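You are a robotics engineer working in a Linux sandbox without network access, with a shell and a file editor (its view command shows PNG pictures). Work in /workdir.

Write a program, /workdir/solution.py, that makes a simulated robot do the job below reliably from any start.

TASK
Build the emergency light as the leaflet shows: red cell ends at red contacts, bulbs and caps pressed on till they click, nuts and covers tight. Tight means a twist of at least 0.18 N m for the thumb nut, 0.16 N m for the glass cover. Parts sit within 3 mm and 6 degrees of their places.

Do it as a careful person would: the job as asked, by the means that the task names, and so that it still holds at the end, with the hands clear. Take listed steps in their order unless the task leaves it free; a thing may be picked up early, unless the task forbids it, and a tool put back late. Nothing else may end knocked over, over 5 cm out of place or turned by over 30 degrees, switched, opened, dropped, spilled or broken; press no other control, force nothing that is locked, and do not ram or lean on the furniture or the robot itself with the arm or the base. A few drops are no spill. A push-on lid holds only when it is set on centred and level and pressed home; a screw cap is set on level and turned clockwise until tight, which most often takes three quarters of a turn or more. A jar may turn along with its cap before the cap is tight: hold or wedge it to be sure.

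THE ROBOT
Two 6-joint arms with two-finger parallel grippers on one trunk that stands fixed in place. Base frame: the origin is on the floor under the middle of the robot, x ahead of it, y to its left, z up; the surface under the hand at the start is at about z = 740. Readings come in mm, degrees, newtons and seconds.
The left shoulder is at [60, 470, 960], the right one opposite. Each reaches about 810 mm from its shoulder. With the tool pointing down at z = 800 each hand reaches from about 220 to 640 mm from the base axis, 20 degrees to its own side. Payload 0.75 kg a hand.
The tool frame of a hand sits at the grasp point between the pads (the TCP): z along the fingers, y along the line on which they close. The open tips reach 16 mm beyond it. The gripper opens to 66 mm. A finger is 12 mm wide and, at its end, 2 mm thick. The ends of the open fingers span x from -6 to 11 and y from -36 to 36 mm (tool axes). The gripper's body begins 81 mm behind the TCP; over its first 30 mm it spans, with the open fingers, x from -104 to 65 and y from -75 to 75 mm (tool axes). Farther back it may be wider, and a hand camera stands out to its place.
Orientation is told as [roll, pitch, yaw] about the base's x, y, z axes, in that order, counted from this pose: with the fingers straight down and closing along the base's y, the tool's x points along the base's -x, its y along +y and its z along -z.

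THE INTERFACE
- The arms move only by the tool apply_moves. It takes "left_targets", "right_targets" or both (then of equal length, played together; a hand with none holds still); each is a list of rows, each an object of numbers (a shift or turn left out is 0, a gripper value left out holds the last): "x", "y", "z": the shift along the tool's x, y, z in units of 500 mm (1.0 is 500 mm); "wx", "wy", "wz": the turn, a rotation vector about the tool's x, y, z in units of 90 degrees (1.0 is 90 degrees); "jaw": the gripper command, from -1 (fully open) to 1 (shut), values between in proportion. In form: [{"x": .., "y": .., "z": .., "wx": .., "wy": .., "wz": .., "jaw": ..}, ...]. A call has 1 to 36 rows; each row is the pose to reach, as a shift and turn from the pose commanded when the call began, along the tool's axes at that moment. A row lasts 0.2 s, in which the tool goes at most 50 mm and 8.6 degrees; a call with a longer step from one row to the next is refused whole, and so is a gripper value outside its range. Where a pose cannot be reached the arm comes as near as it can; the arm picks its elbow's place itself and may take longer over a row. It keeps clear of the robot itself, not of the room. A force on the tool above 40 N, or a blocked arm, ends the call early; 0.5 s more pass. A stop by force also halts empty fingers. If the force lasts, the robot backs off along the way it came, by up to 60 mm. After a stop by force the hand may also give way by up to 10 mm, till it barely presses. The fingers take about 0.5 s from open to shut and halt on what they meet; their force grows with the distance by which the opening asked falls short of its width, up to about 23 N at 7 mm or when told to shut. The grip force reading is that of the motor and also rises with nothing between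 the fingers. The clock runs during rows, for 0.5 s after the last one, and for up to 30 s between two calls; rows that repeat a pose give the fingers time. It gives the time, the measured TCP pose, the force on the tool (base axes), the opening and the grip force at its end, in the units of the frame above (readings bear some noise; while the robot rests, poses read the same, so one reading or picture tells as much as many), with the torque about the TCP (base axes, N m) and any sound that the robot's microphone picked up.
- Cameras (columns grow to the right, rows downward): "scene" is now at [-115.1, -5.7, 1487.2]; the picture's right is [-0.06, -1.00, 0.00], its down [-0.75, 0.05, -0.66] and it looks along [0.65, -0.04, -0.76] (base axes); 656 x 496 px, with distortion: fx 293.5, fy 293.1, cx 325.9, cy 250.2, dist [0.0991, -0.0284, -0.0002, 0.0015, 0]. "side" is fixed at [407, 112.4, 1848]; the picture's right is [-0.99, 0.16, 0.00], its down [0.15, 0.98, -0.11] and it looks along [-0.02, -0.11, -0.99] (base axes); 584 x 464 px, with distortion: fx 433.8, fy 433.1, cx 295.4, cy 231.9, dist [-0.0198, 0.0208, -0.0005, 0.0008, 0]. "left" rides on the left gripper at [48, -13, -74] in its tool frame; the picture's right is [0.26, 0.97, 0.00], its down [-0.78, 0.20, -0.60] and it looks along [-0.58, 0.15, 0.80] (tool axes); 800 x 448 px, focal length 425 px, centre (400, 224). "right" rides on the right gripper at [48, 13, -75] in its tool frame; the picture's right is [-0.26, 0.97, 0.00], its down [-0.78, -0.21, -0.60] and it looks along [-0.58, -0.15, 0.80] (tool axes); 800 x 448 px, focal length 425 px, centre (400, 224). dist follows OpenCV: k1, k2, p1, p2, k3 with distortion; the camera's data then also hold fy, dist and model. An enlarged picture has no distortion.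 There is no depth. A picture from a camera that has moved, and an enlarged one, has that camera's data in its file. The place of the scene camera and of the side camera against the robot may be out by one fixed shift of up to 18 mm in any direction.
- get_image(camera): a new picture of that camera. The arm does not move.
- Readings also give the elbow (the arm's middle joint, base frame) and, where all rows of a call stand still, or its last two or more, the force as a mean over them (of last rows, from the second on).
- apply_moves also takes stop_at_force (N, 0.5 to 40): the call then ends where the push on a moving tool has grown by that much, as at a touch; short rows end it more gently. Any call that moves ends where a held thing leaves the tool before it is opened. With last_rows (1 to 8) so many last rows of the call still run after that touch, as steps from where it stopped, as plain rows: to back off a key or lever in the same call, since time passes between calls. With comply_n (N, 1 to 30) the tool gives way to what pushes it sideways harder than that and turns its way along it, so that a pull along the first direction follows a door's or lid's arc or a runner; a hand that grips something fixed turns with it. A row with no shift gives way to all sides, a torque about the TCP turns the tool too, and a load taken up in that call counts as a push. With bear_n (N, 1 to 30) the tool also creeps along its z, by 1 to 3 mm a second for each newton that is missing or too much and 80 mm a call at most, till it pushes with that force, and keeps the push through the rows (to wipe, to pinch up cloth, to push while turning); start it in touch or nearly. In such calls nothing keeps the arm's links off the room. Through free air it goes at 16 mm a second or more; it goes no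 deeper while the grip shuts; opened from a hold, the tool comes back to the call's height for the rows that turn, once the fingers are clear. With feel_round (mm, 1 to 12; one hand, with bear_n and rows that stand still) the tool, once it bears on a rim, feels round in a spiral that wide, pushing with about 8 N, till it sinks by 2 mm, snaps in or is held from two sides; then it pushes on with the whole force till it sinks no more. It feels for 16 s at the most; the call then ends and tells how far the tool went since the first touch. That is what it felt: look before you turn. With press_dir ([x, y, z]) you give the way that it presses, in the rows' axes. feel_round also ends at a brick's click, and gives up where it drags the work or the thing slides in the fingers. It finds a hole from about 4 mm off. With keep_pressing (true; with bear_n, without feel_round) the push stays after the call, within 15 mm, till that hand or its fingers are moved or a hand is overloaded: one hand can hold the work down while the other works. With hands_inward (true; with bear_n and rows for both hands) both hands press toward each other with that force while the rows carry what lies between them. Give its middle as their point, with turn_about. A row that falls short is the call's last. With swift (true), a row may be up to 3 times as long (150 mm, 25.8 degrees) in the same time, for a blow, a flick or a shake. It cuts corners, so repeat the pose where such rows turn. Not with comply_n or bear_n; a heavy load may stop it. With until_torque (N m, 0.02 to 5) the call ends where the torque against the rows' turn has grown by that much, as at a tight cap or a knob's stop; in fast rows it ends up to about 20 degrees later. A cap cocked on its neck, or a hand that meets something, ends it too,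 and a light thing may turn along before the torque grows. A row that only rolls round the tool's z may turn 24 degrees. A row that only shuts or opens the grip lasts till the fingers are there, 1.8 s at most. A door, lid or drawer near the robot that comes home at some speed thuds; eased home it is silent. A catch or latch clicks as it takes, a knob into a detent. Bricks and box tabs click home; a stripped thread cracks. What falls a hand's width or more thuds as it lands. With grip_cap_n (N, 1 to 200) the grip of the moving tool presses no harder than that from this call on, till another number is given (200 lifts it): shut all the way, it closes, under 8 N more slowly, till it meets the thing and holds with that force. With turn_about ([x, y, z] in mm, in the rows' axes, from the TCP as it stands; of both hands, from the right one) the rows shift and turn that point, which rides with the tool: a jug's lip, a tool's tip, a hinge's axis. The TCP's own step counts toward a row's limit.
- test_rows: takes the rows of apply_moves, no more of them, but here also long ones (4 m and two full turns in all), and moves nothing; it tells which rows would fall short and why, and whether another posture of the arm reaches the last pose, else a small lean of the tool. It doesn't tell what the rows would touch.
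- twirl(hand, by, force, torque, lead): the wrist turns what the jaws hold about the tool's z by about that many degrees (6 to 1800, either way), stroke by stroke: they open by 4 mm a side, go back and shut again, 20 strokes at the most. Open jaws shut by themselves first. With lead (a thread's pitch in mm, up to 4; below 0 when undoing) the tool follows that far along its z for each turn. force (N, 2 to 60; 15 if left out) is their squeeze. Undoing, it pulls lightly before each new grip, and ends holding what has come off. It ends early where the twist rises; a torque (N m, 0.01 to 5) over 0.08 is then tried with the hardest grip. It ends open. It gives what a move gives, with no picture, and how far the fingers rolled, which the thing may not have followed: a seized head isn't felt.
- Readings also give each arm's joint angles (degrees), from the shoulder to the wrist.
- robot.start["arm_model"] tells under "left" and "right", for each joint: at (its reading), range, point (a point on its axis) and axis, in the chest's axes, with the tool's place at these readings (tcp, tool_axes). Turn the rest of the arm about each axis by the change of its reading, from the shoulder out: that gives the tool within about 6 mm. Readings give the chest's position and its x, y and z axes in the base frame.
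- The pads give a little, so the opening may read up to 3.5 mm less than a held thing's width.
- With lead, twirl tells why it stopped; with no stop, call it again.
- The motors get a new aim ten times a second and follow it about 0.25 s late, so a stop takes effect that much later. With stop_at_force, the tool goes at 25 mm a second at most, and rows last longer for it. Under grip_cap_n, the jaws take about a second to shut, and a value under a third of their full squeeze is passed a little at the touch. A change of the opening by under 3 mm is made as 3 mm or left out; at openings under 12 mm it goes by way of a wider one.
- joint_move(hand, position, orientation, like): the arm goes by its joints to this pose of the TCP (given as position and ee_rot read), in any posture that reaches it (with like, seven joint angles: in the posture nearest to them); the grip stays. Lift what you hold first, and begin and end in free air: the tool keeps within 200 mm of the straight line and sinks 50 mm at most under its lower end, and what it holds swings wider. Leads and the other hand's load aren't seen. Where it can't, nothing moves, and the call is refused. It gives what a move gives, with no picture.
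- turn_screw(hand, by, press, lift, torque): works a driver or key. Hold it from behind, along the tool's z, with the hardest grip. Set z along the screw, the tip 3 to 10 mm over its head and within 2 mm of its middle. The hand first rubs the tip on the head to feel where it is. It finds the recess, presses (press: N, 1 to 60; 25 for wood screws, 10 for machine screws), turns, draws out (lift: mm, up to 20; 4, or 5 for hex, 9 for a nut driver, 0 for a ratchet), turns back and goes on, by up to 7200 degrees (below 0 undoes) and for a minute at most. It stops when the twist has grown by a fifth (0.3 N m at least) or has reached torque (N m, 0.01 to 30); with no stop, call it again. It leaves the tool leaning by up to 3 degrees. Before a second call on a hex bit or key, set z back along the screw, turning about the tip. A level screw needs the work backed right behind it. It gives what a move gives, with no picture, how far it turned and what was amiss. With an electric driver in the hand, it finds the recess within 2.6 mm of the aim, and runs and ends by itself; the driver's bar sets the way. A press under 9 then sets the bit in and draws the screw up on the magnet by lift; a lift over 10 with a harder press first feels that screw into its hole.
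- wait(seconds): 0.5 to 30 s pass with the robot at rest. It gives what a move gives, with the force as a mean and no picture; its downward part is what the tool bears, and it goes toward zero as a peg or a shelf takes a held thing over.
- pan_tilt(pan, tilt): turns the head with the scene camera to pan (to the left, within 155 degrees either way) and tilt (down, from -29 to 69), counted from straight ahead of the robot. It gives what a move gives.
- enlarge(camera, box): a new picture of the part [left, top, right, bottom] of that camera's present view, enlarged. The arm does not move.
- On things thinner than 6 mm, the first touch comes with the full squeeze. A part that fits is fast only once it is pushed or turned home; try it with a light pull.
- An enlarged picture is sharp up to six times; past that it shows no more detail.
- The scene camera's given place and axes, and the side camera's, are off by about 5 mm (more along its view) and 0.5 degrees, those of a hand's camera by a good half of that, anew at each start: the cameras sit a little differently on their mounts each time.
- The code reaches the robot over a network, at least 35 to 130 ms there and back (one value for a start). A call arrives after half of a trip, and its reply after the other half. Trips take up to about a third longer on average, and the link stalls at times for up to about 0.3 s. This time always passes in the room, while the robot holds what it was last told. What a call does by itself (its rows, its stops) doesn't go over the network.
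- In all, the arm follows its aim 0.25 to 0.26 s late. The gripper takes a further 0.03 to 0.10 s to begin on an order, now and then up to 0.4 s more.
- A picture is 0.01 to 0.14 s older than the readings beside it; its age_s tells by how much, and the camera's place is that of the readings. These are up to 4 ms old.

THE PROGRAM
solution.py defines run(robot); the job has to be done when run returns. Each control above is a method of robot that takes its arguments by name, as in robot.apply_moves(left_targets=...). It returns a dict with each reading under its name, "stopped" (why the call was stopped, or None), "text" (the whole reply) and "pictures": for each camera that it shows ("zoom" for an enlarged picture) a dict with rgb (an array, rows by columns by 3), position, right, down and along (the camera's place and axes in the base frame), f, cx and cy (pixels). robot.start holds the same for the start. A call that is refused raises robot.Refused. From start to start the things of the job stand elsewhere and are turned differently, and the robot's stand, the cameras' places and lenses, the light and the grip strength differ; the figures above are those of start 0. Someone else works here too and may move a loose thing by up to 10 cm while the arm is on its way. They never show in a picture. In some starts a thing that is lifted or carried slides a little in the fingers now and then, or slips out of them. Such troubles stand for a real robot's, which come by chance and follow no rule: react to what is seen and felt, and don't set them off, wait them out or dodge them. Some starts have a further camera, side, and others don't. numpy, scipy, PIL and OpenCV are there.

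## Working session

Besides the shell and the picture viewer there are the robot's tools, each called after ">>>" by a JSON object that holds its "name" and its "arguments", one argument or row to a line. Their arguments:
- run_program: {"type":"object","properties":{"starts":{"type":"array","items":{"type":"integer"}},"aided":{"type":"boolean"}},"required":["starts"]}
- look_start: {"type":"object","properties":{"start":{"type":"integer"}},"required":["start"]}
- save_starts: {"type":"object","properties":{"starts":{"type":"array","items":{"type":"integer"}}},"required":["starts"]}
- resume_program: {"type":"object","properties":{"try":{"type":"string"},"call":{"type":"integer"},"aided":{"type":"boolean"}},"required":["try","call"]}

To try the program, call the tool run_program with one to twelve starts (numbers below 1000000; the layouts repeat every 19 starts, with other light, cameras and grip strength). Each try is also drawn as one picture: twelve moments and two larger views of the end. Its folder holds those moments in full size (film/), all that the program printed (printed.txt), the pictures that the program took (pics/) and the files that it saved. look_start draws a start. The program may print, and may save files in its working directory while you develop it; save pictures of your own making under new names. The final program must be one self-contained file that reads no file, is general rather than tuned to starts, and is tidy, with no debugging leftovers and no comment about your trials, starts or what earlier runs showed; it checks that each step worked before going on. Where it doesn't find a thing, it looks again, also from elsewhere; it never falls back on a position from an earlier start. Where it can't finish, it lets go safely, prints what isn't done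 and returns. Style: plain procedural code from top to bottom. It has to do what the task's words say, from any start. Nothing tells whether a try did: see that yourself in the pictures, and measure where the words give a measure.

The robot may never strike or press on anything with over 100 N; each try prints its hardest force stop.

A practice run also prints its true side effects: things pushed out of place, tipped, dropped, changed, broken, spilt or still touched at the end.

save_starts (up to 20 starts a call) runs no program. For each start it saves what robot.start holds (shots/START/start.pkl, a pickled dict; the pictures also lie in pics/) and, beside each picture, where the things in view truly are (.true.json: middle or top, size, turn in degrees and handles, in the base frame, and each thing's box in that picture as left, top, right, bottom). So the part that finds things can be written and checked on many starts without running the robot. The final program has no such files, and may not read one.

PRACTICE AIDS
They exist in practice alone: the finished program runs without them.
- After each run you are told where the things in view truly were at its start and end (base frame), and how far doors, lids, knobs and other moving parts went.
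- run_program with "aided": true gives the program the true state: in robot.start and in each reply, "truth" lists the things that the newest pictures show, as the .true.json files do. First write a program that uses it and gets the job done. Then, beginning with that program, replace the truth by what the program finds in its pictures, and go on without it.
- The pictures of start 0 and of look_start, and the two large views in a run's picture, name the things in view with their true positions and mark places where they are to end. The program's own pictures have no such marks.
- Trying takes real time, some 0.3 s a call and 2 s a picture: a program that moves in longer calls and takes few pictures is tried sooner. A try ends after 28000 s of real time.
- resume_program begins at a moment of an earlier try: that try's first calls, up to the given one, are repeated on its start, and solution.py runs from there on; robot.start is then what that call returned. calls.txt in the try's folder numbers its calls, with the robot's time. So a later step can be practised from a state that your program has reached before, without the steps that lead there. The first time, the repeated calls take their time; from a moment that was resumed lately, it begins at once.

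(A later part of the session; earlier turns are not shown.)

```bash
cd /workdir && cat dev/p1*.py
```

```text
from itertools import islice, product

import cv2
import numpy as np
from scipy.optimize import least_squares
from scipy.spatial.transform import Rotation as Rot

# ---------------------------------------------------------------- poses and kinematics

HANDS = ('left', 'right')
SIDE = {'left': 1.0, 'right': -1.0}
SHOULDER = {hand: np.array([60.0, 470.0 * SIDE[hand], 960.0]) for hand in HANDS}
UPPER_ARM, FOREARM, PALM, ELBOW_BEND = 305.83, 300.05, 199.7, 11.22
TABLE_Z = 740.0
UP = np.array([0.0, 0.0, 1.0])
FINGERS_DOWN = np.diag([-1.0, 1.0, -1.0])

world = {}
arms = {hand: {} for hand in HANDS}


class Trouble(Exception):
    """A step has not worked."""


def turn(x=0.0, y=0.0, z=0.0):
    """The rotation matrix of a rotation vector in degrees."""
    return cv2.Rodrigues(np.radians([float(x), float(y), float(z)]))[0]


def turn_of(R):
    return Rot.from_matrix(R).as_rotvec(degrees=True)


def frame(R=np.eye(3), p=(0, 0, 0)):
    T = np.eye(4)
    T[:3, :3], T[:3, 3] = R, p
    return T


def level(x, y, z, yaw=0.0):
    return frame(turn(z=yaw), (x, y, z))


def heading(T):
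    return np.degrees(np.arctan2(T[1, 0] - T[0, 1], T[0, 0] + T[1, 1]))


def slant(T):
    return np.degrees(np.arccos(np.clip(T[2, 2], -1, 1)))


def inverse(T):
    return frame(T[:3, :3].T, -T[:3, :3].T @ T[:3, 3])


def carry(T, points):
    return np.asarray(points, float) @ T[:3, :3].T + T[:3, 3]


def nudged(T, change):
    """A pose shifted (mm) and turned (degrees) along and about the base's axes."""
    return frame(turn(*change[3:]) @ T[:3, :3], T[:3, 3] + change[:3])


def shifted(T, shift):
    return frame(T[:3, :3], T[:3, 3] + shift)


def gap_between(T, other):
    """The change that nudges the other pose into T."""
    return np.r_[T[:3, 3] - other[:3, 3], turn_of(T[:3, :3] @ other[:3, :3].T)]


def forward(hand, q):
    s = SIDE[hand]
    swing = turn(z=-s * q[0])
    upper, fore = swing @ turn(y=q[1] + ELBOW_BEND), swing @ turn(y=q[1] + q[2])
    R = fore @ turn(z=-s * q[3]) @ turn(y=q[4]) @ turn(z=-s * q[5])
    return frame(R, SHOULDER[hand] + upper[:, 2] * UPPER_ARM + fore[:, 2] * FOREARM + R[:, 2] * PALM)


def backward(hand, T):
    s = SIDE[hand]
    wrist = T[:3, 3] - T[:3, 2] * PALM - SHOULDER[hand]
    bend = np.arccos(np.clip((wrist @ wrist - UPPER_ARM ** 2 - FOREARM ** 2) / (2 * UPPER_ARM * FOREARM), -1, 1))
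    swing = np.arctan2(wrist[1], wrist[0])
    lean = np.arctan2(np.hypot(*wrist[:2]), wrist[2]) - np.arctan2(FOREARM * np.sin(bend), UPPER_ARM + FOREARM * np.cos(bend))
    M = (turn(z=np.degrees(swing)) @ turn(y=np.degrees(lean + bend))).T @ T[:3, :3]
    q = [-s * swing, lean, bend, -s * np.arctan2(M[1, 2], M[0, 2]), np.arccos(np.clip(M[2, 2], -1, 1)), -s * np.arctan2(M[2, 1], -M[2, 0])]
    return np.degrees(q) + (0, -ELBOW_BEND, ELBOW_BEND, 0, 0, 0)


def levers(hand, q, point=(0, 0, 0)):
    """How a point that rides with the tool shifts and turns for one degree of each joint."""
    ride = frame(p=point)
    return np.array([gap_between(forward(hand, q + 0.01 * e) @ ride, forward(hand, q) @ ride) / 0.01 for e in np.eye(6)]).T


def true_pose(hand, q, trim=None):
    """Where the tool truly is at these joint readings. The trim holds six joint offsets and a shift of the shoulder."""
    trim = arms[hand]['trim'] if trim is None else trim
    return shifted(forward(hand, q + trim[:6]), trim[6:9])


def camera_mount(hand, trim=None):
    trim = arms[hand]['trim'] if trim is None else trim
    return nudged(arms[hand]['mount'], trim[9:])


def joints_for(hand, T):
    trim = arms[hand]['trim']
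    return backward(hand, shifted(T, -trim[6:9])) - trim[:6]


def reachable(hand, T):
    q = joints_for(hand, T)
    return bool((q > (-100, -40, 30, -85, 12, -168)).all() and (q < (100, 69, 160, 85, 120, 168)).all())


# ---------------------------------------------------------------- moving the arms

STIFFNESS = np.array([0.75, 4.6, 4.0, 1.36, 0.65, 0.18])  # N m for each degree that a joint stays off its aim


def ask(control, **arguments):
    try:
        reply = getattr(world['robot'], control)(**arguments)
    except world['robot'].Refused as refusal:
        raise Trouble(f'the robot refused a call ({refusal})')
    if 'left_position' in reply:
        take_reading(reply)
    return reply


def take_reading(reply):
    """Notes the joint readings, made finer by the reading of the tool's pose, and any click."""
    world['reading'] = reply
    world['clicks'] += 'snap' in str(reply.get('heard'))
    weight = np.array([0.5, 0.5, 0.5, 1, 1, 1])
    for hand in HANDS:
        q = np.delete(reply[hand + '_joint angles'], 2)
        J = levers(hand, q) * weight[:, None]
        arms[hand]['q'] = q + np.linalg.solve(J.T @ J + np.eye(6), J.T @ (gap_between(read_pose(hand), forward(hand, q)) * weight))


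def read_pose(hand):
    angles = world['reading'][hand + '_ee_rot']
    return frame(Rot.from_euler('xyz', angles, degrees=True).as_matrix() @ FINGERS_DOWN, world['reading'][hand + '_position'])


def joints(hand):
    return arms[hand]['q']


def tool(hand):
    return true_pose(hand, joints(hand))


def opening(hand):
    return world['reading'][hand + '_finger_gap']


def play_of(hand, q):
    """By how much each joint stays off its aim when it turns up and when it turns down: sag, less or plus friction."""
    outward = forward(hand, q)[:3, 2] @ turn(z=-SIDE[hand] * q[0])[:, 0]
    elbow_load = np.sin(np.radians(q[1] + q[2])) + 0.4 * outward
    shoulder_load = np.sin(np.radians(q[1] + ELBOW_BEND)) + 0.7 * elbow_load
    return (np.array([-0.15, 0.2 * shoulder_load, 0.0, -0.1, -0.24, -0.15]),
            np.array([0.15, 1.4 * shoulder_load, 0.9 * elbow_load, 0.1, 0.16, 0.15]))


def resting_aim(hand):
    """The aim under which no joint is about to slip either way."""
    return joints(hand) - np.mean(play_of(hand, joints(hand)), 0)


def infer_aim(hand, before):
    """In free air a joint rests within its play, and at its edge if it has just turned. That keeps the noted aim true."""
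    q = joints(hand)
    rising, falling = play_of(hand, q)
    lag = np.clip(q - arms[hand]['aim'], rising, falling)
    moved = np.clip((np.abs(q - before) - 0.1) / 0.4, 0, 0.8)
    arms[hand]['aim'] = q - lag - (np.where(q > before, rising, falling) - lag) * moved


def send(hand, rows, aim, gap=None, **options):
    """Plays rows that end at the given aim; gives the reply."""
    if gap is not None:
        rows = [dict(row, jaw=float(np.clip(1 - gap / 33, -1, 1))) for row in rows]
    reply = ask('apply_moves', **{hand + '_targets': rows}, **options)
    astray = reply['stopped'] or 'out of reach' in reply['text'] or 'bear_n' in options
    arms[hand]['aim'] = joints(hand) if astray else np.array(aim)
    if 'left the tool' in str(reply['stopped']):
        raise Trouble(f'something has slipped out of the {hand} hand')
    return reply


def play(hand, path, gap=None, **options):
    """Sends the arm's aim through a list of joint angles."""
    steps = [inverse(forward(hand, arms[hand]['aim'])) @ forward(hand, q) for q in path]
    rows = [dict(zip(('x', 'y', 'z', 'wx', 'wy', 'wz'), np.r_[T[:3, 3] / 500, turn_of(T[:3, :3]) / 90].tolist())) for T in steps]
    return send(hand, rows, path[-1], gap, **options)


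def joint_path(hand, last, stride):
    """Even steps from the present aim to another one, the last of them twice."""
    first = arms[hand]['aim']
    count = rows_needed(hand, first, last, stride)
    return [first + (last - first) * (i + 1) / count for i in range(count)] + [last]


def rows_needed(hand, first, last, stride):
    poses = [forward(hand, first + (last - first) * s) for s in np.linspace(0, 1, 9)]
    steps = np.array([gap_between(a, b) for a, b in zip(poses, poses[1:])])
    return int(8 * max(np.linalg.norm(steps[:, :3], axis=1).max() / stride, np.linalg.norm(steps[:, 3:], axis=1).max() / 8)) + 1


def stagger(hand, goal, gap):
    """Turns shoulder and elbow by turns, the one that lifts the hand first, so that their friction doesn't add up."""
    first = joints(hand)
    count = int(np.abs(goal - first)[1:3].max() / 2.5) + 1
    step = (goal - first) / count
    lead = 1 if step[1] < step[2] else 2
    for i in range(count):
        for joint, q in ((lead, first + step * i + (np.eye(6)[lead] - np.eye(6)[4]) * step[lead]), (3 - lead, first + step * (i + 1))):
            lag = np.where(np.where(np.isin(range(6), (1, 2)), step[joint], step) > 0, *play_of(hand, q))
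            if play(hand, joint_path(hand, q - lag, 10), gap)['stopped']:
                raise Trouble(f'the {hand} hand was stopped')


def follow(hand, path, goal, gap):
    """Plays a path. The friction of a stretched arm can pass for a push and stop it; then it goes on more gently."""
    for i in range(0, len(path), 36):
        if play(hand, path[i:i + 36], gap)['stopped']:
            note('STOP', joints(hand), goal, np.array(world['reading'][hand + '_wrist_force']))
            return stagger(hand, goal, gap)


def travel(hand, T, gap=None):
    """A long move through free air, joint by joint."""
    goal, before = joints_for(hand, T), joints(hand)
    follow(hand, joint_path(hand, goal - np.where(goal > before, *play_of(hand, goal)), 42), goal, gap)
    infer_aim(hand, before)


def slide(hand, T, gap=None, stride=20.0, free=True):
    """A short straight move that takes up the play of each joint as it goes. Unless free, it may end in touch."""
    before = now = joints(hand)
    start = tool(hand)
    change = gap_between(T, start)
    count = min(int(max(np.linalg.norm(change[:3]) / stride, np.linalg.norm(change[3:]) / 5)) + 1, 35)
    path, lag = [], now - arms[hand]['aim']
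    for i in range(count):
        q = joints_for(hand, nudged(start, change * (i + 1) / count))
        lag = lag + (np.where(q > now, *play_of(hand, q)) - lag) * np.clip(np.abs(q - now) / 0.15, 0, 0.9)
        path.append(q - lag)
        now = q
    follow(hand, path + path[-1:], now, gap)
    if free:
        infer_aim(hand, before)


def settle(hand, T, within, tries):
    """Corrects the tool's place until the readings say that it is there."""
    for _ in range(tries):
        if np.linalg.norm(gap_between(T, tool(hand)) * (1, 1, 0.6, 1, 1, 1)) < within:
            return
        slide(hand, T)


def lead(hand, q, point, force):
    """By how much each joint's aim has to be set off for a point of the tool to push with that force."""
    return force @ np.degrees(levers(hand, q + arms[hand]['trim'][:6], point)[:3]) / 1000 / STIFFNESS


def tow(hand, T):
    """Drags the held thing over the table, taking some of its weight. While it lags the pull grows, up to a limit."""
    pull, way = 5.0, gap_between(T, tool(hand))[:2]
    for _ in range(45):
        before, miss = tool(hand), gap_between(T, tool(hand))[:3] * (1, 1, 0)
        distance = np.linalg.norm(miss)
        if miss[:2] @ way < 12 * np.linalg.norm(way) or pull > 13:
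            return
        q = joints_for(hand, shifted(T, -miss * max(1 - 10 / distance, 0)))
        aim = q - np.where(q > joints(hand), *play_of(hand, q)) + lead(hand, q, (0, 0, 0), pull * miss / distance + 3 * UP)
        stopped = play(hand, joint_path(hand, aim, 15))['stopped']
        note('tow', miss, pull, np.array(world['reading'][hand + '_wrist_force']), gap_between(tool(hand), T)[2:], bool(stopped))
        pull += np.clip((8 - np.linalg.norm(gap_between(tool(hand), before)[:2])) / 5, -1.5, 1.5)


def bear_down(hand, q, point, force):
    """Presses straight down from a posture with a point of the tool."""
    rising, falling = play_of(hand, q)
    aim = q - np.where(np.isin(range(6), (1, 2)), rising, (rising + falling) / 2) + lead(hand, q, point, -force * UP)
    play(hand, joint_path(hand, aim, 6) + [aim])


def relax(hand):
    """Takes the push off the tool; slowly, or the hand would jump."""
    play(hand, joint_path(hand, resting_aim(hand), 3))


def roll(hand, by, step, sink=0.0, **options):
    """Rolls the tool clockwise by so many degrees, while it sinks along its axis."""
    shares = np.linspace(0, 1, int(abs(by) / step) + 2)[1:]
    aim = backward(hand, forward(hand, arms[hand]['aim']) @ frame(p=sink * UP)) - np.eye(6)[5] * SIDE[hand] * by
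    return send(hand, [dict(wz=by * share / 90, z=sink * share / 500) for share in shares.tolist()], aim, **options)


def set_jaws(hand, gap):
    play(hand, [arms[hand]['aim']] * 3, gap)
    return opening(hand)


def wake(robot):
    """Reads how the cameras sit on the hands; they are trimmed later."""
    world.update(robot=robot, scene=robot.start['pictures']['scene'], scene_shift=np.zeros(3), things=[], clicks=0, slides=[], misses=[], failed=[])
    take_reading(robot.start)
    for hand in HANDS:
        picture = robot.start['pictures'][hand]
        arms[hand].update(trim=np.zeros(15), mount=inverse(read_pose(hand)) @ camera_pose(picture), aim=resting_aim(hand), held=None)


def camera_pose(picture):
    axes = np.c_[picture['right'], picture['down'], picture['along']]
    return frame(Rot.from_matrix(axes).as_matrix(), picture['position'])
```

```bash
cd /workdir && cat dev/p6*.py
```

```text
# ---------------------------------------------------------------- trimming the arms and cameras

TRIM_SPREAD = np.array([1, 1, 1, 3, 3, 3, 5, 5, 5, 3, 3, 3, 0.4, 0.4, 0.4])


def attitude(yaw, tilt=0.0, lean=0.0):
    """Fingers down, then leant about the tool's x, tilted about its y and turned about the vertical."""
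    return turn(z=yaw) @ turn(y=tilt) @ turn(x=lean) @ FINGERS_DOWN


def look_pose(hand, point, R, distance):
    """The pose in which the hand's camera has the point just above the middle of its picture."""
    mount = camera_mount(hand)
    return frame(R, point - R @ (mount[:3, :3] @ (0, -0.12 * distance, distance) + mount[:3, 3]))


def varied_looks(hand, points, count):
    """Poses that look at the points with the joints as different as can be."""
    poses = [look_pose(hand, point, attitude(yaw, tilt, lean), distance) for point in points for yaw in range(-180, 180, 30)
             for tilt in (-20, 0, 25) for lean in (-25, 0, 25) for distance in (215, 290)]
    poses = [T for T in poses if T[2, 3] > 865 and T[0, 3] > 260 and reachable(hand, T) and hand_clearance(T, 66) > 20]
    if not poses:
        return []
    angles = np.array([joints_for(hand, T) for T in poses]) / (20, 30, 40, 25, 25, 70)
    chosen = [np.linalg.norm(angles - angles.mean(0), axis=1).argmin()]
    while len(chosen) < count:
        chosen.append(np.linalg.norm(angles[:, None] - angles[chosen], axis=2).min(1).argmax())
    return [poses[i] for i in chosen[:1] + sorted(chosen[1:], key=lambda i: angles[i, 5])]


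def sight(view, thing, doubt):
    """Fits a large thing freely to one view in which it may be off by so many pixels; gives pose, share of edges and weights."""
    solids, T = body(thing)
    tries = [shift_search(view, solids, nudged(T, (0, 0, 0, 0, 0, yaw)), (), doubt, doubt / 18) for yaw in (-4, 0, 4)]
    T, quality, firmness = fit([view], solids, max(tries, key=lambda t: t[0])[1], (), (30, 30, 30, 6, 6, 6), (16, 12, 8, 5, 3, 3))
    spread = np.linalg.inv(firmness + 1e-4 * np.eye(6)) + np.diag([0.6] * 3 + [0.2] * 3) ** 2
    return T, quality, np.linalg.cholesky(np.linalg.inv(spread)).T


def solve_trims(sightings, landmarks, guesses):
    """Sets the trims of both arms and the places of the landmarks so that all sightings agree; gives each one's misfit."""
    def unpack(values):
        trims = dict(zip(HANDS, values[:30].reshape(2, 15) * TRIM_SPREAD))
        common = np.r_[values[30:32] * 12, 0, 0, 0, values[32]]
        return trims, [nudged(T, common + (4 * x, 4 * y, 0, 0, 0, yaw)) for T, (x, y, yaw) in zip(guesses, values[33:].reshape(-1, 3))]

    def misfit(values):
        trims, poses = unpack(values)
        return np.concatenate([weights @ gap_between(true_pose(hand, q, trims[hand]) @ camera_mount(hand, trims[hand]) @ seen, poses[number])
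                               for hand, q, number, seen, weights in sightings] + [values])
    result = least_squares(misfit, np.zeros(33 + 3 * len(landmarks)), loss='soft_l1', f_scale=2.5, xtol=1e-4)
    trims, poses = unpack(result.x)
    for hand in HANDS:
        arms[hand]['trim'] = trims[hand]
    for thing, T in zip(landmarks, poses):
        thing['pose'] = T
    return np.linalg.norm(result.fun[:6 * len(sightings)].reshape(-1, 6), axis=1)


def calibrate():
    """Each hand looks at the housing and the plate from many sides; that tells where its fingers and camera truly are."""
    landmarks = things_of('housing') + things_of('front plate')
    guesses, sightings = [thing['pose'] for thing in landmarks], []
    for hand in HANDS:
        points = [thing['pose'][:3, 3] + (0, 50 * SIDE[hand], 15) for thing in landmarks]
        for T in varied_looks(hand, points, 9):
            try:
                go(hand, T)
            except Trouble:
                continue
            view = hand_view(hand)
            known = sum(sighting[0] == hand for sighting in sightings)
            for number, thing in enumerate(landmarks):
                seen, quality, weights = sight(view, thing, 120 if known < 2 else 60)
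                note('sight', hand, number, quality, gap_between(seen, thing['pose']))
                if quality > 0.6:
                    sightings.append((hand, joints(hand), number, inverse(view['T']) @ seen, weights))
            if sightings:
                misfits = solve_trims(sightings, landmarks, guesses)
        park(hand)
    if min(sum(sighting[0] == hand for sighting in sightings) for hand in HANDS) < 5:
        raise Trouble('the hands have not seen the housing and the plate well enough')
    note('misfits', misfits, [arms[hand]['trim'] for hand in HANDS])
    solve_trims([sighting for sighting, misfit in zip(sightings, misfits) if misfit < 8], landmarks, guesses)


def table_plan(views):
    return plan_view(views, (170, -560), (860, 700))


def trim_all():
    """Finds the housing and the plate, and trims the arms and the scene camera by them."""
    for hand in HANDS:
        park(hand)
    plan = table_plan(scene_views())
    world['things'] = recognise(plan, ['housing', 'front plate'], [])
    if len(world['things']) < 2:
        raise Trouble('the housing or the front plate is not in sight')
    world['stand'] = dict(things_of('front plate')[0])
    map_room(plan)
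    seen = [thing['pose'][:3, 3] for thing in world['things']]
    for thing in world['things']:
        thing['pose'] = levelled(thing['pose'], TABLE_Z + STAND_Z * (thing['kind'] == 'front plate'))
    calibrate()
    world['scene_shift'] = np.mean([thing['pose'][:3, 3] - place for thing, place in zip(world['things'], seen)], 0)
    world['stand'] = dict(things_of('front plate')[0])
    things_of('housing')[0]['seat'] = np.eye(4)


def get_bearings():
    """Trims the robot; if that fails, it turns its head and looks again."""
    for pan in (12, -12):
        try:
            return trim_all()
        except Trouble as trouble:
            print(f'Trying again: {trouble}.')
            ask('pan_tilt', pan=pan, tilt=48)
            world['scene'] = ask('get_image', camera='scene')['pictures']['scene']
    trim_all()


# ---------------------------------------------------------------- keeping track of the things

def levelled(T, z=None):
    """The pose made level, unless it clearly isn't."""
    return level(T[0, 3], T[1, 3], T[2, 3] if z is None else z, heading(T)) if slant(T) < 9 else T


def forget(thing):
    world['things'] = [other for other in world['things'] if other is not thing]
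    world['misses'].append(thing)


def support():
    """The housing, or the plate once it covers the housing."""
    return [thing for thing in things_of('housing') + things_of('front plate') if 'seat' in thing][-1]


def move_work(pose):
    """Notes a new pose of the support, and of all that goes with it."""
    T = pose @ inverse(support()['seat'])
    for thing in built():
        thing['pose'] = T @ thing['seat']


def find_work(view, pivot, yaws, doubt):
    """Searches a view for the support, turned about a point and shifted by up to so many pixels; gives its pose and the share of edges."""
    base, start, tries, fits = support(), support()['pose'], [], []
    for yaw in yaws:
        move_work(frame(turn(z=yaw), pivot) @ frame(p=-pivot) @ start)
        tries.append(shift_search(view, *body(base), neighbours(base, built()), doubt, doubt / 18, 140))
    for _, pose in sorted(tries, key=lambda found: -found[0])[:3]:
        move_work(pose)
        fits.append(refit([view], base, built(), (6, 6, 2, 0.6, 0.6, 3), (10, 7, 5, 3)))
    move_work(start)
    return max(fits, key=lambda found: found[1])


def gone(plan, thing):
    """Whether a plan view shows bare table where a thing was."""
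    column, row = project(plan, thing['pose'][:3, 3]).astype(int)
    return 0 <= row < plan['seen'].shape[0] and 0 <= column < plan['seen'].shape[1] and bare_table(plan)[row, column]


def survey():
    """Looks the table over with the scene camera, and notes anew where the things are."""
    for hand in HANDS:
        park(hand)
    plan, base = table_plan(scene_views()), support()
    _, quality = refit([plan], base, built(), (3, 3, 3, 0.3, 0.3, 1), (4, 3))
    note('survey work', quality)
    if quality < 0.6:
        pose, better = max((find_work(plan, base['pose'][:3, 3], range(-60, 61, 5), doubt) for doubt in (45, 110)), key=lambda found: found[1])
        note('refound', better, gap_between(pose, base['pose']))
        if better > max(quality + 0.1, 0.5):
            move_work(levelled(pose, TABLE_Z + base['seat'][2, 3]))
    earlier = [thing for thing in world['things'] if 'seat' not in thing and not thing.get('astray')]
    known = [thing for thing in world['things'] if 'seat' in thing or thing.get('astray')]
    world['things'] = known + recognise(plan, KINDS, known)
    for thing in earlier:
        for other in things_of(thing['kind']):
            if 'tries' in thing and 'seat' not in other and overlap(thing, other):
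                other['tries'] = thing['tries']
        if not gone(plan, thing) and len(things_of(thing['kind'])) < KINDS[thing['kind']]['count']:
            if not any(overlap(thing, other) for other in world['things'] if 'seat' not in other):
                world['things'].append(thing)
    map_room(plan)
    note('survey', [(thing['kind'][:3] + thing['kind'][-3:], thing['pose'][:2, 3].round(), thing.get('score', 0)) for thing in world['things'] if 'seat' not in thing])


def stray_colour(plan, name):
    """For each pixel: how densely the colours of a kind lie round it where the known things should show other ones."""
    size = plan['seen'].shape[::-1]
    pixels = np.stack(np.meshgrid(*(np.linspace(2, length - 3, length // 4) for length in size)), -1)
    expected = cast(plan, [body(thing) for thing in world['things']], pixels.reshape(-1, 2))[1].reshape(pixels.shape[:2])
    own = likeness(plan, KINDS[name]['keys']) * ~bare_table(plan)
    for material in np.unique(expected):
        explained = likeness(plan, [material]) * cv2.resize(cv2.dilate((expected == material).astype(np.float32), np.ones((3, 3))), size)
        if material == ORANGE and BRASS in KINDS[name]['keys'] and explained.max() > 0.8:  # brass is only a little yellower
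            explained = explained * np.clip((plan['tint'][..., 1] - np.median(plan['tint'][explained > 0.8, 1]) + 0.11) / 0.06, 0, 1)
        own = own * (1 - explained)
    inner, outer = (cv2.GaussianBlur(own.astype(np.float32), (0, 0), min(share * min(KINDS[name]['half']), 60)) for share in (0.7, 2))
    return inner - outer


def agreement(view, solids, T, others):
    """From 0 to 1: how well a view shows the edges of a shape, and its colours between them."""
    T, quality, _ = fit([view], solids, T, others, (1.5, 1.5, 1.5, 1, 1, 1), (4, 3), spacing=3.0)
    corners = project(view, carry(T, outline(solids, (0, 0, 0), 10)[0]))
    pixels = np.stack(np.meshgrid(*np.linspace(corners.min(0), corners.max(0), 30).T), -1).reshape(-1, 2)
    _, material, _, owner = cast(view, [(solids, T)] + others, pixels)
    off = (((sample(view['tint'], pixels[:, None]) - view['tints'][material]) / (0.4, 0.22, 0.22)) ** 2).sum(2).min(1)
    off = np.where(np.isin(material, (BRASS, MIRROR)), off / 3, off)
    own = (owner == 0) & (material != HIDDEN)
    return quality * np.sum(1 / (1 + off[own] ** 2 / 4)) / (own.sum() + 10)


def end_for_end(views, thing):
    """Puts the noted pose of a cover right if its ribs, which belong round the glass, show at the other end; tells whether they did."""
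    angles, heights = np.meshgrid(np.radians(np.arange(0, 360, 1.5)), np.r_[8:18, 23:33])
    wall, ribs, seen = np.stack([28.3 * np.cos(angles), 28.3 * np.sin(angles), heights], -1), 0, 0
    for view in views:
        pixels, eye = project(view, carry(thing['pose'], wall)), carry(inverse(thing['pose']), view['T'][:3, 3])
        _, material, _, owner = cast(view, [body(thing)] + neighbours(thing, world['things']), pixels.reshape(-1, 2))
        facing = wall[..., :2] @ eye[:2] / 28.3 > 28.3 + 0.15 * np.linalg.norm(eye)
        shade = np.where(facing & ((owner == 0) & (material != HIDDEN)).reshape(facing.shape), sample(view['tint'], pixels)[..., 0], np.nan)
        ripple = (2 * shade - np.roll(shade, 5, 1) - np.roll(shade, -5, 1)).reshape(2, 10, -1)
        ribs, seen = ribs + np.abs(np.nansum(ripple, 1)).sum(1), seen + np.isfinite(ripple).sum((1, 2))
    lower, upper = ribs / (seen + 100)
    note('ribs', lower * 100, upper * 100, seen)
    wrong = lower > 2.5 * upper + 0.03
    if wrong:
        thing['pose'] = levelled(thing['pose'] @ frame(turn(y=180), KINDS['glass cover']['height'] * UP))
        thing.update(astray=True, relayed=False)
    return wrong


def centre_of(kind):
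    """The middle of a shape, in its own frame."""
    return (kind['solids'][:, 3].min() + kind['solids'][:, 4].max()) / 2 * UP


def marks_on(views, thing):
    """How strongly the top of a module is marked; a hidden top gets a middling value."""
    kind, marks = KINDS[thing['kind']], []
    points = carry(thing['pose'], np.mgrid[-0.7:0.7:12j, -0.7:0.7:24j, 1:2].reshape(3, -1).T * (*kind['half'], kind['height']))
    for view in views:
        pixels, eye = project(view, points), view['T'][:3, 3] - points.mean(0)
        _, material, _, owner = cast(view, [body(thing)] + neighbours(thing, world['things']), pixels)
        shown = (owner == 0) & (material != HIDDEN)
        if shown.mean() > 0.6 and thing['pose'][:3, 2] @ eye > 0.25 * np.linalg.norm(eye):
            marks.append(np.linalg.norm(sample(view['tint'], pixels[shown, None])[:, 0].std(0)))
    return min(marks, default=0.17)


def top_up(views, thing):
    """The pose of a module that suits its outline and puts its top on the face which bears marks, or else on a hidden one."""
    centre, fits = centre_of(KINDS[thing['kind']]), []
    for roll in range(0, 360, 90):
        rolled = dict(thing, pose=thing['pose'] @ frame(turn(y=roll), centre) @ frame(p=-centre))
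        rolled['pose'], quality = refit(views, rolled, world['things'], (3, 3, 3, 1, 1, 3), (7, 4, 3), spacing=3.0)
        fits.append((min(marks_on(views, rolled), 0.25) + 0.3 * quality, rolled['pose']))
        note('roll', roll, marks_on(views, rolled), quality, slant(rolled['pose']))
    return max(fits, key=lambda found: found[0])[1]


def without_spin(kind, T):
    """The pose of a round shape, turned about its own axis till its y lies level."""
    return frame(turn(z=np.degrees(np.arctan2(T[1, 2], T[0, 2]))) @ turn(y=slant(T)), T[:3, 3]) if kind['solids'][:, 0].all() else T


def at_rest(kind, T):
    """The nearest pose in which a thing stands on the table, lies on it or stands on its head."""
    halves, axis = (*kind['half'], kind['height'] / 2), np.abs(T[2, :3]).argmax()
    lean = np.cross(T[:3, axis] * np.sign(T[2, axis]), UP)
    R = turn(*lean / (np.linalg.norm(lean) + 1e-9) * np.degrees(np.arcsin(np.linalg.norm(lean)))) @ T[:3, :3]
    return frame(R, np.r_[carry(T, halves[2] * UP)[:2], TABLE_Z + halves[axis]] - halves[2] * R[:, 2])


def postures(name):
    """The attitudes from which a thing is fitted: only the plate is sure to lie the right way up."""
    if name == 'front plate':
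        return [turn(z=yaw) for yaw in range(0, 360, 15)]
    if name in POCKETS:
        return [turn(z=yaw) @ R for R in (turn(), turn(y=45), turn(y=90), turn(y=135), turn(x=90)) for yaw in range(0, 180, 20)]
    return [turn(z=yaw) @ turn(y=polar) for polar in range(0, 181, 30)
            for yaw in np.linspace(0, 360, int(12 * np.sin(np.radians(polar))) + 1, endpoint=False)]


def tumble(views, name, place):
    """Fits a thing to the views from many attitudes, each with a point of its axis at a place; gives evidence, score and pose of the best fit."""
    kind, others = KINDS[name], neighbours(dict(kind=name, pose=frame(p=place)), world['things'])
    solids, spread, centre, found = kind['solids'], (9, 9, 9, 20, 20, 20), centre_of(kind), []
    axis = np.array([0, 2 * kind['half'][1], 0]) if name in POCKETS else np.ptp(solids[:, 3:5]) * UP
    points = [centre + share * axis for share in np.linspace(-0.35, 0.35, 5 if axis.max() > 35 else 3)]
    fits = [fit(views, solids, frame(R, place - R @ point), others, spread, (20, 14, 9, 5), spacing=7.0) for R in postures(name) for point in points]
    for T, _, _ in sorted(fits, key=lambda result: -result[1])[:12]:
        T = fit(views, solids, T, others, spread, (7, 4, 3), spacing=3.0)[0]
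        poses = [(1, without_spin(kind, T))]
        rest = at_rest(kind, poses[0][1])
        if kind['fold'] < 360 and abs(carry(T, centre)[2] - carry(rest, centre)[2]) < 7:
            poses.append((1.15, without_spin(kind, fit(views, solids, rest, others, (9, 9, 2, 0.4, 0.4, 20), (7, 4, 3), spacing=3.0)[0])))
        for likelihood, T in poses:
            scores = [agreement(view, solids, T, others) for view in views]
            found.append((likelihood * np.sqrt([len(visible_edges(view, solids, T, others)[0]) for view in views]) @ scores, np.mean(scores), T))
    return max(found, key=lambda result: result[0])


def fit_anyhow(views, name, point):
    """Fits a thing of a kind to views of a place, at any height; it may also lie on its side or stand on its head."""
    kind = KINDS[name]
    grid = point * (1, 1, 0) + np.mgrid[-66:67:3, -66:67:3, TABLE_Z + 8:TABLE_Z + 105:3].reshape(3, -1).T
    plans = [plan_view([view], point[:2] - 150, point[:2] + 150) for view in views]
    rough = tumble(views, name, grid[sum(stray_colour(plan, name)[pixels_at(plan, grid)] for plan in plans).argmax()])
    finer = tumble(views, name, carry(rough[2], centre_of(kind)))
    _, score, T = max(rough, finer, key=lambda result: result[0])
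    note('rounds', rough[:2], finer[:2])
    thing = dict(kind=name, pose=T @ inverse(kind['model']), score=score, examined=True)
    if name in POCKETS:
        thing['pose'] = top_up(views, thing)
    return dict(thing, pose=levelled(thing['pose']), astray=slant(thing['pose']) > 9 or thing['pose'][2, 3] > TABLE_Z + 8)


def looks_at(point, count):
    """Brings the nearer hand to so many sides of a point, and gives its view from each."""
    hand = min(HANDS, key=lambda hand: np.linalg.norm(point - SHOULDER[hand]))
    make_way(hand)
    for T in varied_looks(hand, [point], count):
        try:
            go(hand, T, 66)
        except Trouble:
            continue
        yield hand_view(hand)


def examine(name, point):
    """Looks closely for a thing that may have fallen or toppled at a place; tells whether it is there."""
    misses = sum(miss['kind'] == name for miss in world['misses'])
    views = [dict(view, plain=0.6) for view in looks_at(point, 4 + misses // 2 % 3)]
    thing = fit_anyhow(views, name, point) if views else dict(score=0)
    note('examined', name, point, thing['score'], *((thing['pose'][:3, 3], slant(thing['pose'])) if views else ()))
    if thing['score'] < 0.32:
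        return False
    world['things'].append(thing)
    if name == 'glass cover':
        end_for_end(views, thing)
    return True


def look_closer(thing):
    forget(thing)
    examine(thing['kind'], carry(thing['pose'], KINDS[thing['kind']]['height'] / 2 * UP) + 10 * UP)


def suspects(plan, name):
    """The places where a plan view shows the colours of a missing thing, the likeliest first."""
    density, room = stray_colour(plan, name) * table_top(plan), world['room']
    rows, columns = np.nonzero((density >= cv2.dilate(density, np.ones((61, 61)))) & (density > 0.12))
    points = on_level(plan, np.c_[columns, rows], TABLE_Z + 30)
    lost = [miss['pose'][:2, 3] for miss in world['misses'] if miss['kind'] == name]
    away = np.linalg.norm(points[:, :2] - lost[-1], axis=1) if lost else 0
    promise = density[rows, columns] / (1 + (away / 150) ** 2) * ~room['tall'][pixels_at(room['plan'], points)]
    return points[np.argsort(-promise)[:np.sum(promise > 0.07)]]


def sweep():
    """Looks the table over with the hands' cameras, first where the scene camera shows least of it; gives the plan views of each stop."""
    room = world['room']
    shown = cv2.blur((room['bare'] | room['tall']).astype(np.float32), (160, 160))
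    points = [np.array((x, y, TABLE_Z)) for x in (260, 460, 640) for y in (-380, -190, 0, 190, 380, 570)]
    for point in sorted(points, key=lambda point: shown[pixels_at(room['plan'], point)] - 0.3 * (point[0] < 300)):
        plans = [plan_view([view], point[:2] - 190, point[:2] + 190) for view in looks_at(point, 2)]
        for plan in plans:
            world['things'] += recognise(plan, KINDS, world['things'])
        note('search', point, len(world['things']))
        yield plans


def take_stock():
    """Finds all the parts before the work begins, also those that are hidden from the scene camera."""
    survey()
    stops = sweep()
    while len(world['things']) < sum(kind['count'] for kind in KINDS.values()):
        if next(stops, None) is None:
            return


def search(name):
    """Looks for a missing thing: where the scene camera shows its colours, and then with the hands' cameras all over the table."""
    count, tried = len(things_of(name)), list(suspects(world['room']['plan'], name)[:3])
    if any(examine(name, point) for point in tried):
        return
    for plans in sweep():
        if len(things_of(name)) > count:
            return
        for place in [place for plan in plans for place in suspects(plan, name)[:1]]:
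            if all(np.linalg.norm(place - other) > 50 for other in tried):
                tried.append(place)
                if examine(name, place):
                    return
    raise Trouble(f'a {name} is not in sight')
```

```bash
cd /workdir && grep -n "STOP" runs/061_start*/notes.txt | cut -c1-220; head -30 runs/061_start98/notes.txt | cut -c1-200; grep -n "TROUBLE" runs/061_start98/notes.txt; grep -n "CHECKPOINT" runs/061_start103/notes.txt
```

```text
runs/061_start102/notes.txt:215:469 t783 STOP [39.4 17.2 139.2 3.5 29.8 6.4] [39.6 18.4 139.1 3.0 28.4 6.6] [-1.0 -0.3 7.2]
runs/061_start103/notes.txt:224:483 t832 STOP [29.4 18.7 139.4 -2.5 39.5 -2.4] [29.2 20.0 139.1 -2.4 38.0 -2.6] [1.6 0.3 2.6]
15 t31 sight left 0 0.96 [-24.9 -22.7 2.3 -2.9 -0.4 -1.9]
15 t31 sight left 1 0.83 [-24.9 -17.0 0.4 -2.6 -0.4 -1.8]
17 t37 sight left 0 0.94 [4.6 6.9 -0.7 0.6 0.0 0.0]
17 t37 sight left 1 0.83 [4.8 6.8 -1.0 1.0 0.2 0.1]
19 t40 sight left 0 0.99 [1.3 0.5 1.3 0.0 -0.4 0.1]
19 t40 sight left 1 0.90 [0.6 0.1 0.2 0.4 -0.3 -0.2]
21 t44 sight left 0 0.88 [0.1 -4.8 5.7 -0.8 -0.4 0.2]
21 t44 sight left 1 0.70 [-2.7 -7.6 3.6 -0.9 -0.2 0.3]
23 t48 sight left 0 0.94 [1.0 4.5 -0.7 0.2 -0.4 0.3]
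23 t48 sight left 1 0.84 [0.9 2.5 -1.9 0.2 -0.3 0.3]
25 t52 sight left 0 0.98 [-0.3 -1.4 1.7 -0.2 -0.7 -0.1]
25 t52 sight left 1 0.91 [-0.5 -1.3 -0.3 -0.2 -0.5 -0.2]
27 t58 sight left 0 0.98 [-0.5 -1.1 0.3 0.4 -0.8 0.2]
27 t58 sight left 1 0.86 [-1.1 -1.8 -1.0 0.3 -0.2 -0.0]
29 t64 sight left 0 0.92 [-0.4 -0.8 0.4 0.1 -0.0 -0.2]
29 t64 sight left 1 0.75 [-0.6 -0.4 0.1 0.2 -0.1 -0.2]
31 t67 sight left 0 0.89 [0.2 0.7 0.2 0.2 0.1 -0.0]
31 t67 sight left 1 0.93 [0.3 0.3 -1.4 0.1 -0.3 0.1]
34 t78 sight right 0 0.97 [1.9 5.7 2.0 3.1 0.5 -5.2]
34 t78 sight right 1 0.65 [2.6 17.7 1.9 0.1 0.1 -4.8]
36 t86 sight right 0 0.97 [3.6 -3.2 -0.9 -0.1 -0.1 0.4]
36 t86 sight right 1 0.92 [3.4 -3.3 0.2 0.1 0.1 0.2]
38 t91 sight right 0 0.96 [1.2 -1.3 0.4 -0.1 -0.4 -0.2]
38 t91 sight right 1 0.73 [-0.9 -2.2 -3.7 0.0 0.1 -0.2]
40 t97 sight right 0 0.84 [0.4 3.0 1.4 0.1 -0.2 -0.1]
40 t97 sight right 1 0.66 [-3.2 10.5 -1.9 0.6 -0.1 -0.8]
42 t103 sight right 0 0.98 [-0.1 -0.2 -0.3 0.1 0.2 0.1]
42 t103 sight right 1 0.73 [-0.4 0.2 -0.6 0.0 -0.1 -0.0]
44 t110 sight right 0 0.94 [-0.0 0.7 -0.5 0.1 -0.3 0.1]
44 t110 sight right 1 0.97 [0.1 0.4 -1.0 0.1 -0.3 0.0]
178:353 t628 TROUBLE the thumb nut has turned in the fingers
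40:52 t120 CHECKPOINT cell
106:162 t278 CHECKPOINT surge
118:189 t323 CHECKPOINT mains
131:225 t378 CHECKPOINT charger
142:253 t429 CHECKPOINT front
153:282 t469 CHECKPOINT thumb
213:462 t794 CHECKPOINT green
232:501 t855 CHECKPOINT red
245:525 t889 CHECKPOINT bulb
269:569 t952 CHECKPOINT reflector
293:608 t1002 CHECKPOINT glass
```

```bash
cd /workdir && sed -n 210,232p runs/061_start103/notes.txt | cut -c1-200; python - <<'E'
import json
for run,n in (('061_start103',483),('061_start102',469)):
    for d in map(json.loads, open(f'/workdir/runs/{run}/log.jsonl')):
        if n-3<=d['n']<=n+2 and 'r' in d:
            r=d['r']; h='left' if 'left_targets' in d['kw'] else 'right'
            print(d['n'],d['name'],{k:(v['n'] if isinstance(v,dict) else v) for k,v in d['kw'].items()}, r.get(h+'_position'), r.get(h+'_wrist_force'), r.get('stopped'), r.get('heard'))
E
sed -n 210,222p runs/061_start102/notes.txt | cut -c1-200
```

```text
431 t762 stroke 39.14 0 [-0.8 0.6 -2.3 -1.2 1.6] -0.06 True
435 t766 work 0.92 [0.1 0.8 0.3 0.1 0.1 0.2]
459 t790 twists [0.0 16.3 7.0 13.3 18.7 20.3 23.0 35.0] 24.50
462 t794 CHECKPOINT green
462 t794 ===== green cap left shift 1.93 16.00 [421.7 21.9] [391.7 41.9] [56.7 40.1 80.7 -15.6 47.6 44.5]
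465 t805 work 0.87 [-0.1 -0.3 0.2 0.0 0.2 0.0]
471 t812 closed 23.80 24 [-0.7 -1.0 0.1 0.1 0.1 -0.0] 22.80
472 t813 tow [-29.7 20.7 0.0] 5.00 [19.2 -24.1 -10.6] [-0.0 -0.1 -0.1 0.9] False
473 t814 tow [-23.8 15.1 0.0] 4.97 [20.0 -24.0 -11.2] [0.2 0.3 -0.3 -0.3] False
474 t815 tow [-15.4 10.8 -0.0] 4.68 [20.3 -22.7 -10.6] [0.3 0.0 -0.1 -0.2] False
474 t815 towed [8.8 -5.2 0.5 0.3 0.1 -0.2]
478 t819 work 0.87 [0.7 -0.5 -0.1 0.0 0.2 0.1]
478 t819 ===== green cap right  4.75 16.00 [237.6 -376.2] [416.4 30.8] [52.0 53.6 51.2 8.4 63.4 140.8]
481 t829 hover green cap 0.80 [0.1 -0.0 0.2 0.0 0.0 -0.0]
483 t832 STOP [29.4 18.7 139.4 -2.5 39.5 -2.4] [29.2 20.0 139.1 -2.4 38.0 -2.6] [1.6 0.3 2.6]
485 t834 ground 0.28 [-5.0 -3.3 24.2]
488 t838 closed 14.60 15.60 [1.0 0.1 1.4 0.1 -0.2 -0.1] 22.80
490 t839 in hand 0.83 [-0.1 0.1 -1.0 -0.1 0.3 -0.0] 14.60 4 0.00 0
492 t844 work 0.92 [-0.3 -0.1 -0.2 -0.1 -0.3 0.0]
494 t845 work 0.89 [-0.0 -0.1 0.3 0.0 -0.0 -0.0]
497 t848 in 0 [0.2 0.1 10.1 0.0 0.0 0.1] [0.1 -0.1 1.3 0.4 -0.4 0.0] [-9.7 -13.9 4.8]
498 t850 press 7 [0.1 0.2 -1.1] [6.7 7.7 10.9] True
501 t855 CHECKPOINT red
480 apply_moves {'right_targets': 12} [250.2, -368.5, 796.0] [2.8, 0.9, 4.7] None None
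481 get_image {'camera': 'right'} None None None None
482 apply_moves {'right_targets': 2} [243.5, -375.5, 779.4] [1.3, 1.1, 5.1] None None
483 apply_moves {'right_targets': 7} [240.4, -374.4, 756.1] [1.6, 0.3, 2.6] stopped in row 7 (right hand): the force on the tool passed its limit at 40 N (the readings are from after the stop); the commanded pose is now the measured one None
484 apply_moves {'right_targets': 2} [242.3, -373.9, 757.2] [-2.6, -1.6, -7.8] None None
485 apply_moves {'right_targets': 3} [245.1, -372.6, 756.1] [-5.0, -3.3, 24.2] None None
466 apply_moves {'right_targets': 14} [250.8, -308.0, 796.8] [2.5, 2.2, 4.3] None None
467 get_image {'camera': 'right'} None None None None
468 apply_moves {'right_targets': 2} [246.6, -308.4, 777.3] [2.5, 1.9, 6.1] None None
469 apply_moves {'right_targets': 7} [244.9, -310.0, 755.4] [-1.0, -0.3, 7.2] stopped in row 7 (right hand): the force on the tool passed its limit at 47 N (the readings are from after the stop); the commanded pose is now the measured one None
470 apply_moves {'right_targets': 2} [246.4, -308.6, 757.3] [-1.1, -1.3, -8.5] None None
471 apply_moves {'right_targets': 3} [248.9, -307.0, 755.3] [-4.3, -3.6, 25.0] None None
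443 t744 work 0.90 [-0.1 0.0 -0.1 -0.0 0.2 -0.3]
461 t763 twists [0.0 11.0 14.3 18.7 25.7 28.3] 24.50
464 t767 CHECKPOINT green
464 t767 ===== green cap right relay 7.76 8.00 [241.0 -314.7] [300.0 -20.0] [61.8 52.4 65.2 0.7 68.5 1.0]
467 t780 hover green cap 0.88 [-1.6 0.1 0.3 -0.0 0.0 -0.0]
469 t783 STOP [39.4 17.2 139.2 3.5 29.8 6.4] [39.6 18.4 139.1 3.0 28.4 6.6] [-1.0 -0.3 7.2]
471 t785 ground 0.39 [-4.3 -3.6 25.0]
475 t790 closed 14.60 15.60 [-0.1 -0.8 0.4 -0.2 0.1 0.2] 26.10
477 t792 in hand 0.86 [-0.2 -0.1 -0.1 -0.0 0.1 -0.0] 14.60 4 0.00 0
481 t797 down [1.7 1.5 -0.8 0.5 -0.1 -0.1]
484 t801 ===== green cap left  2.12 0.00 [301.7 -18.5] [388.0 151.2] [43.3 31.7 90.6 2.3 57.5 3.4]
485 t808 route 3 15.25
489 t816 hover green cap 0.92 [0.6 0.4 0.1 0.0 0.0 -0.0]
```

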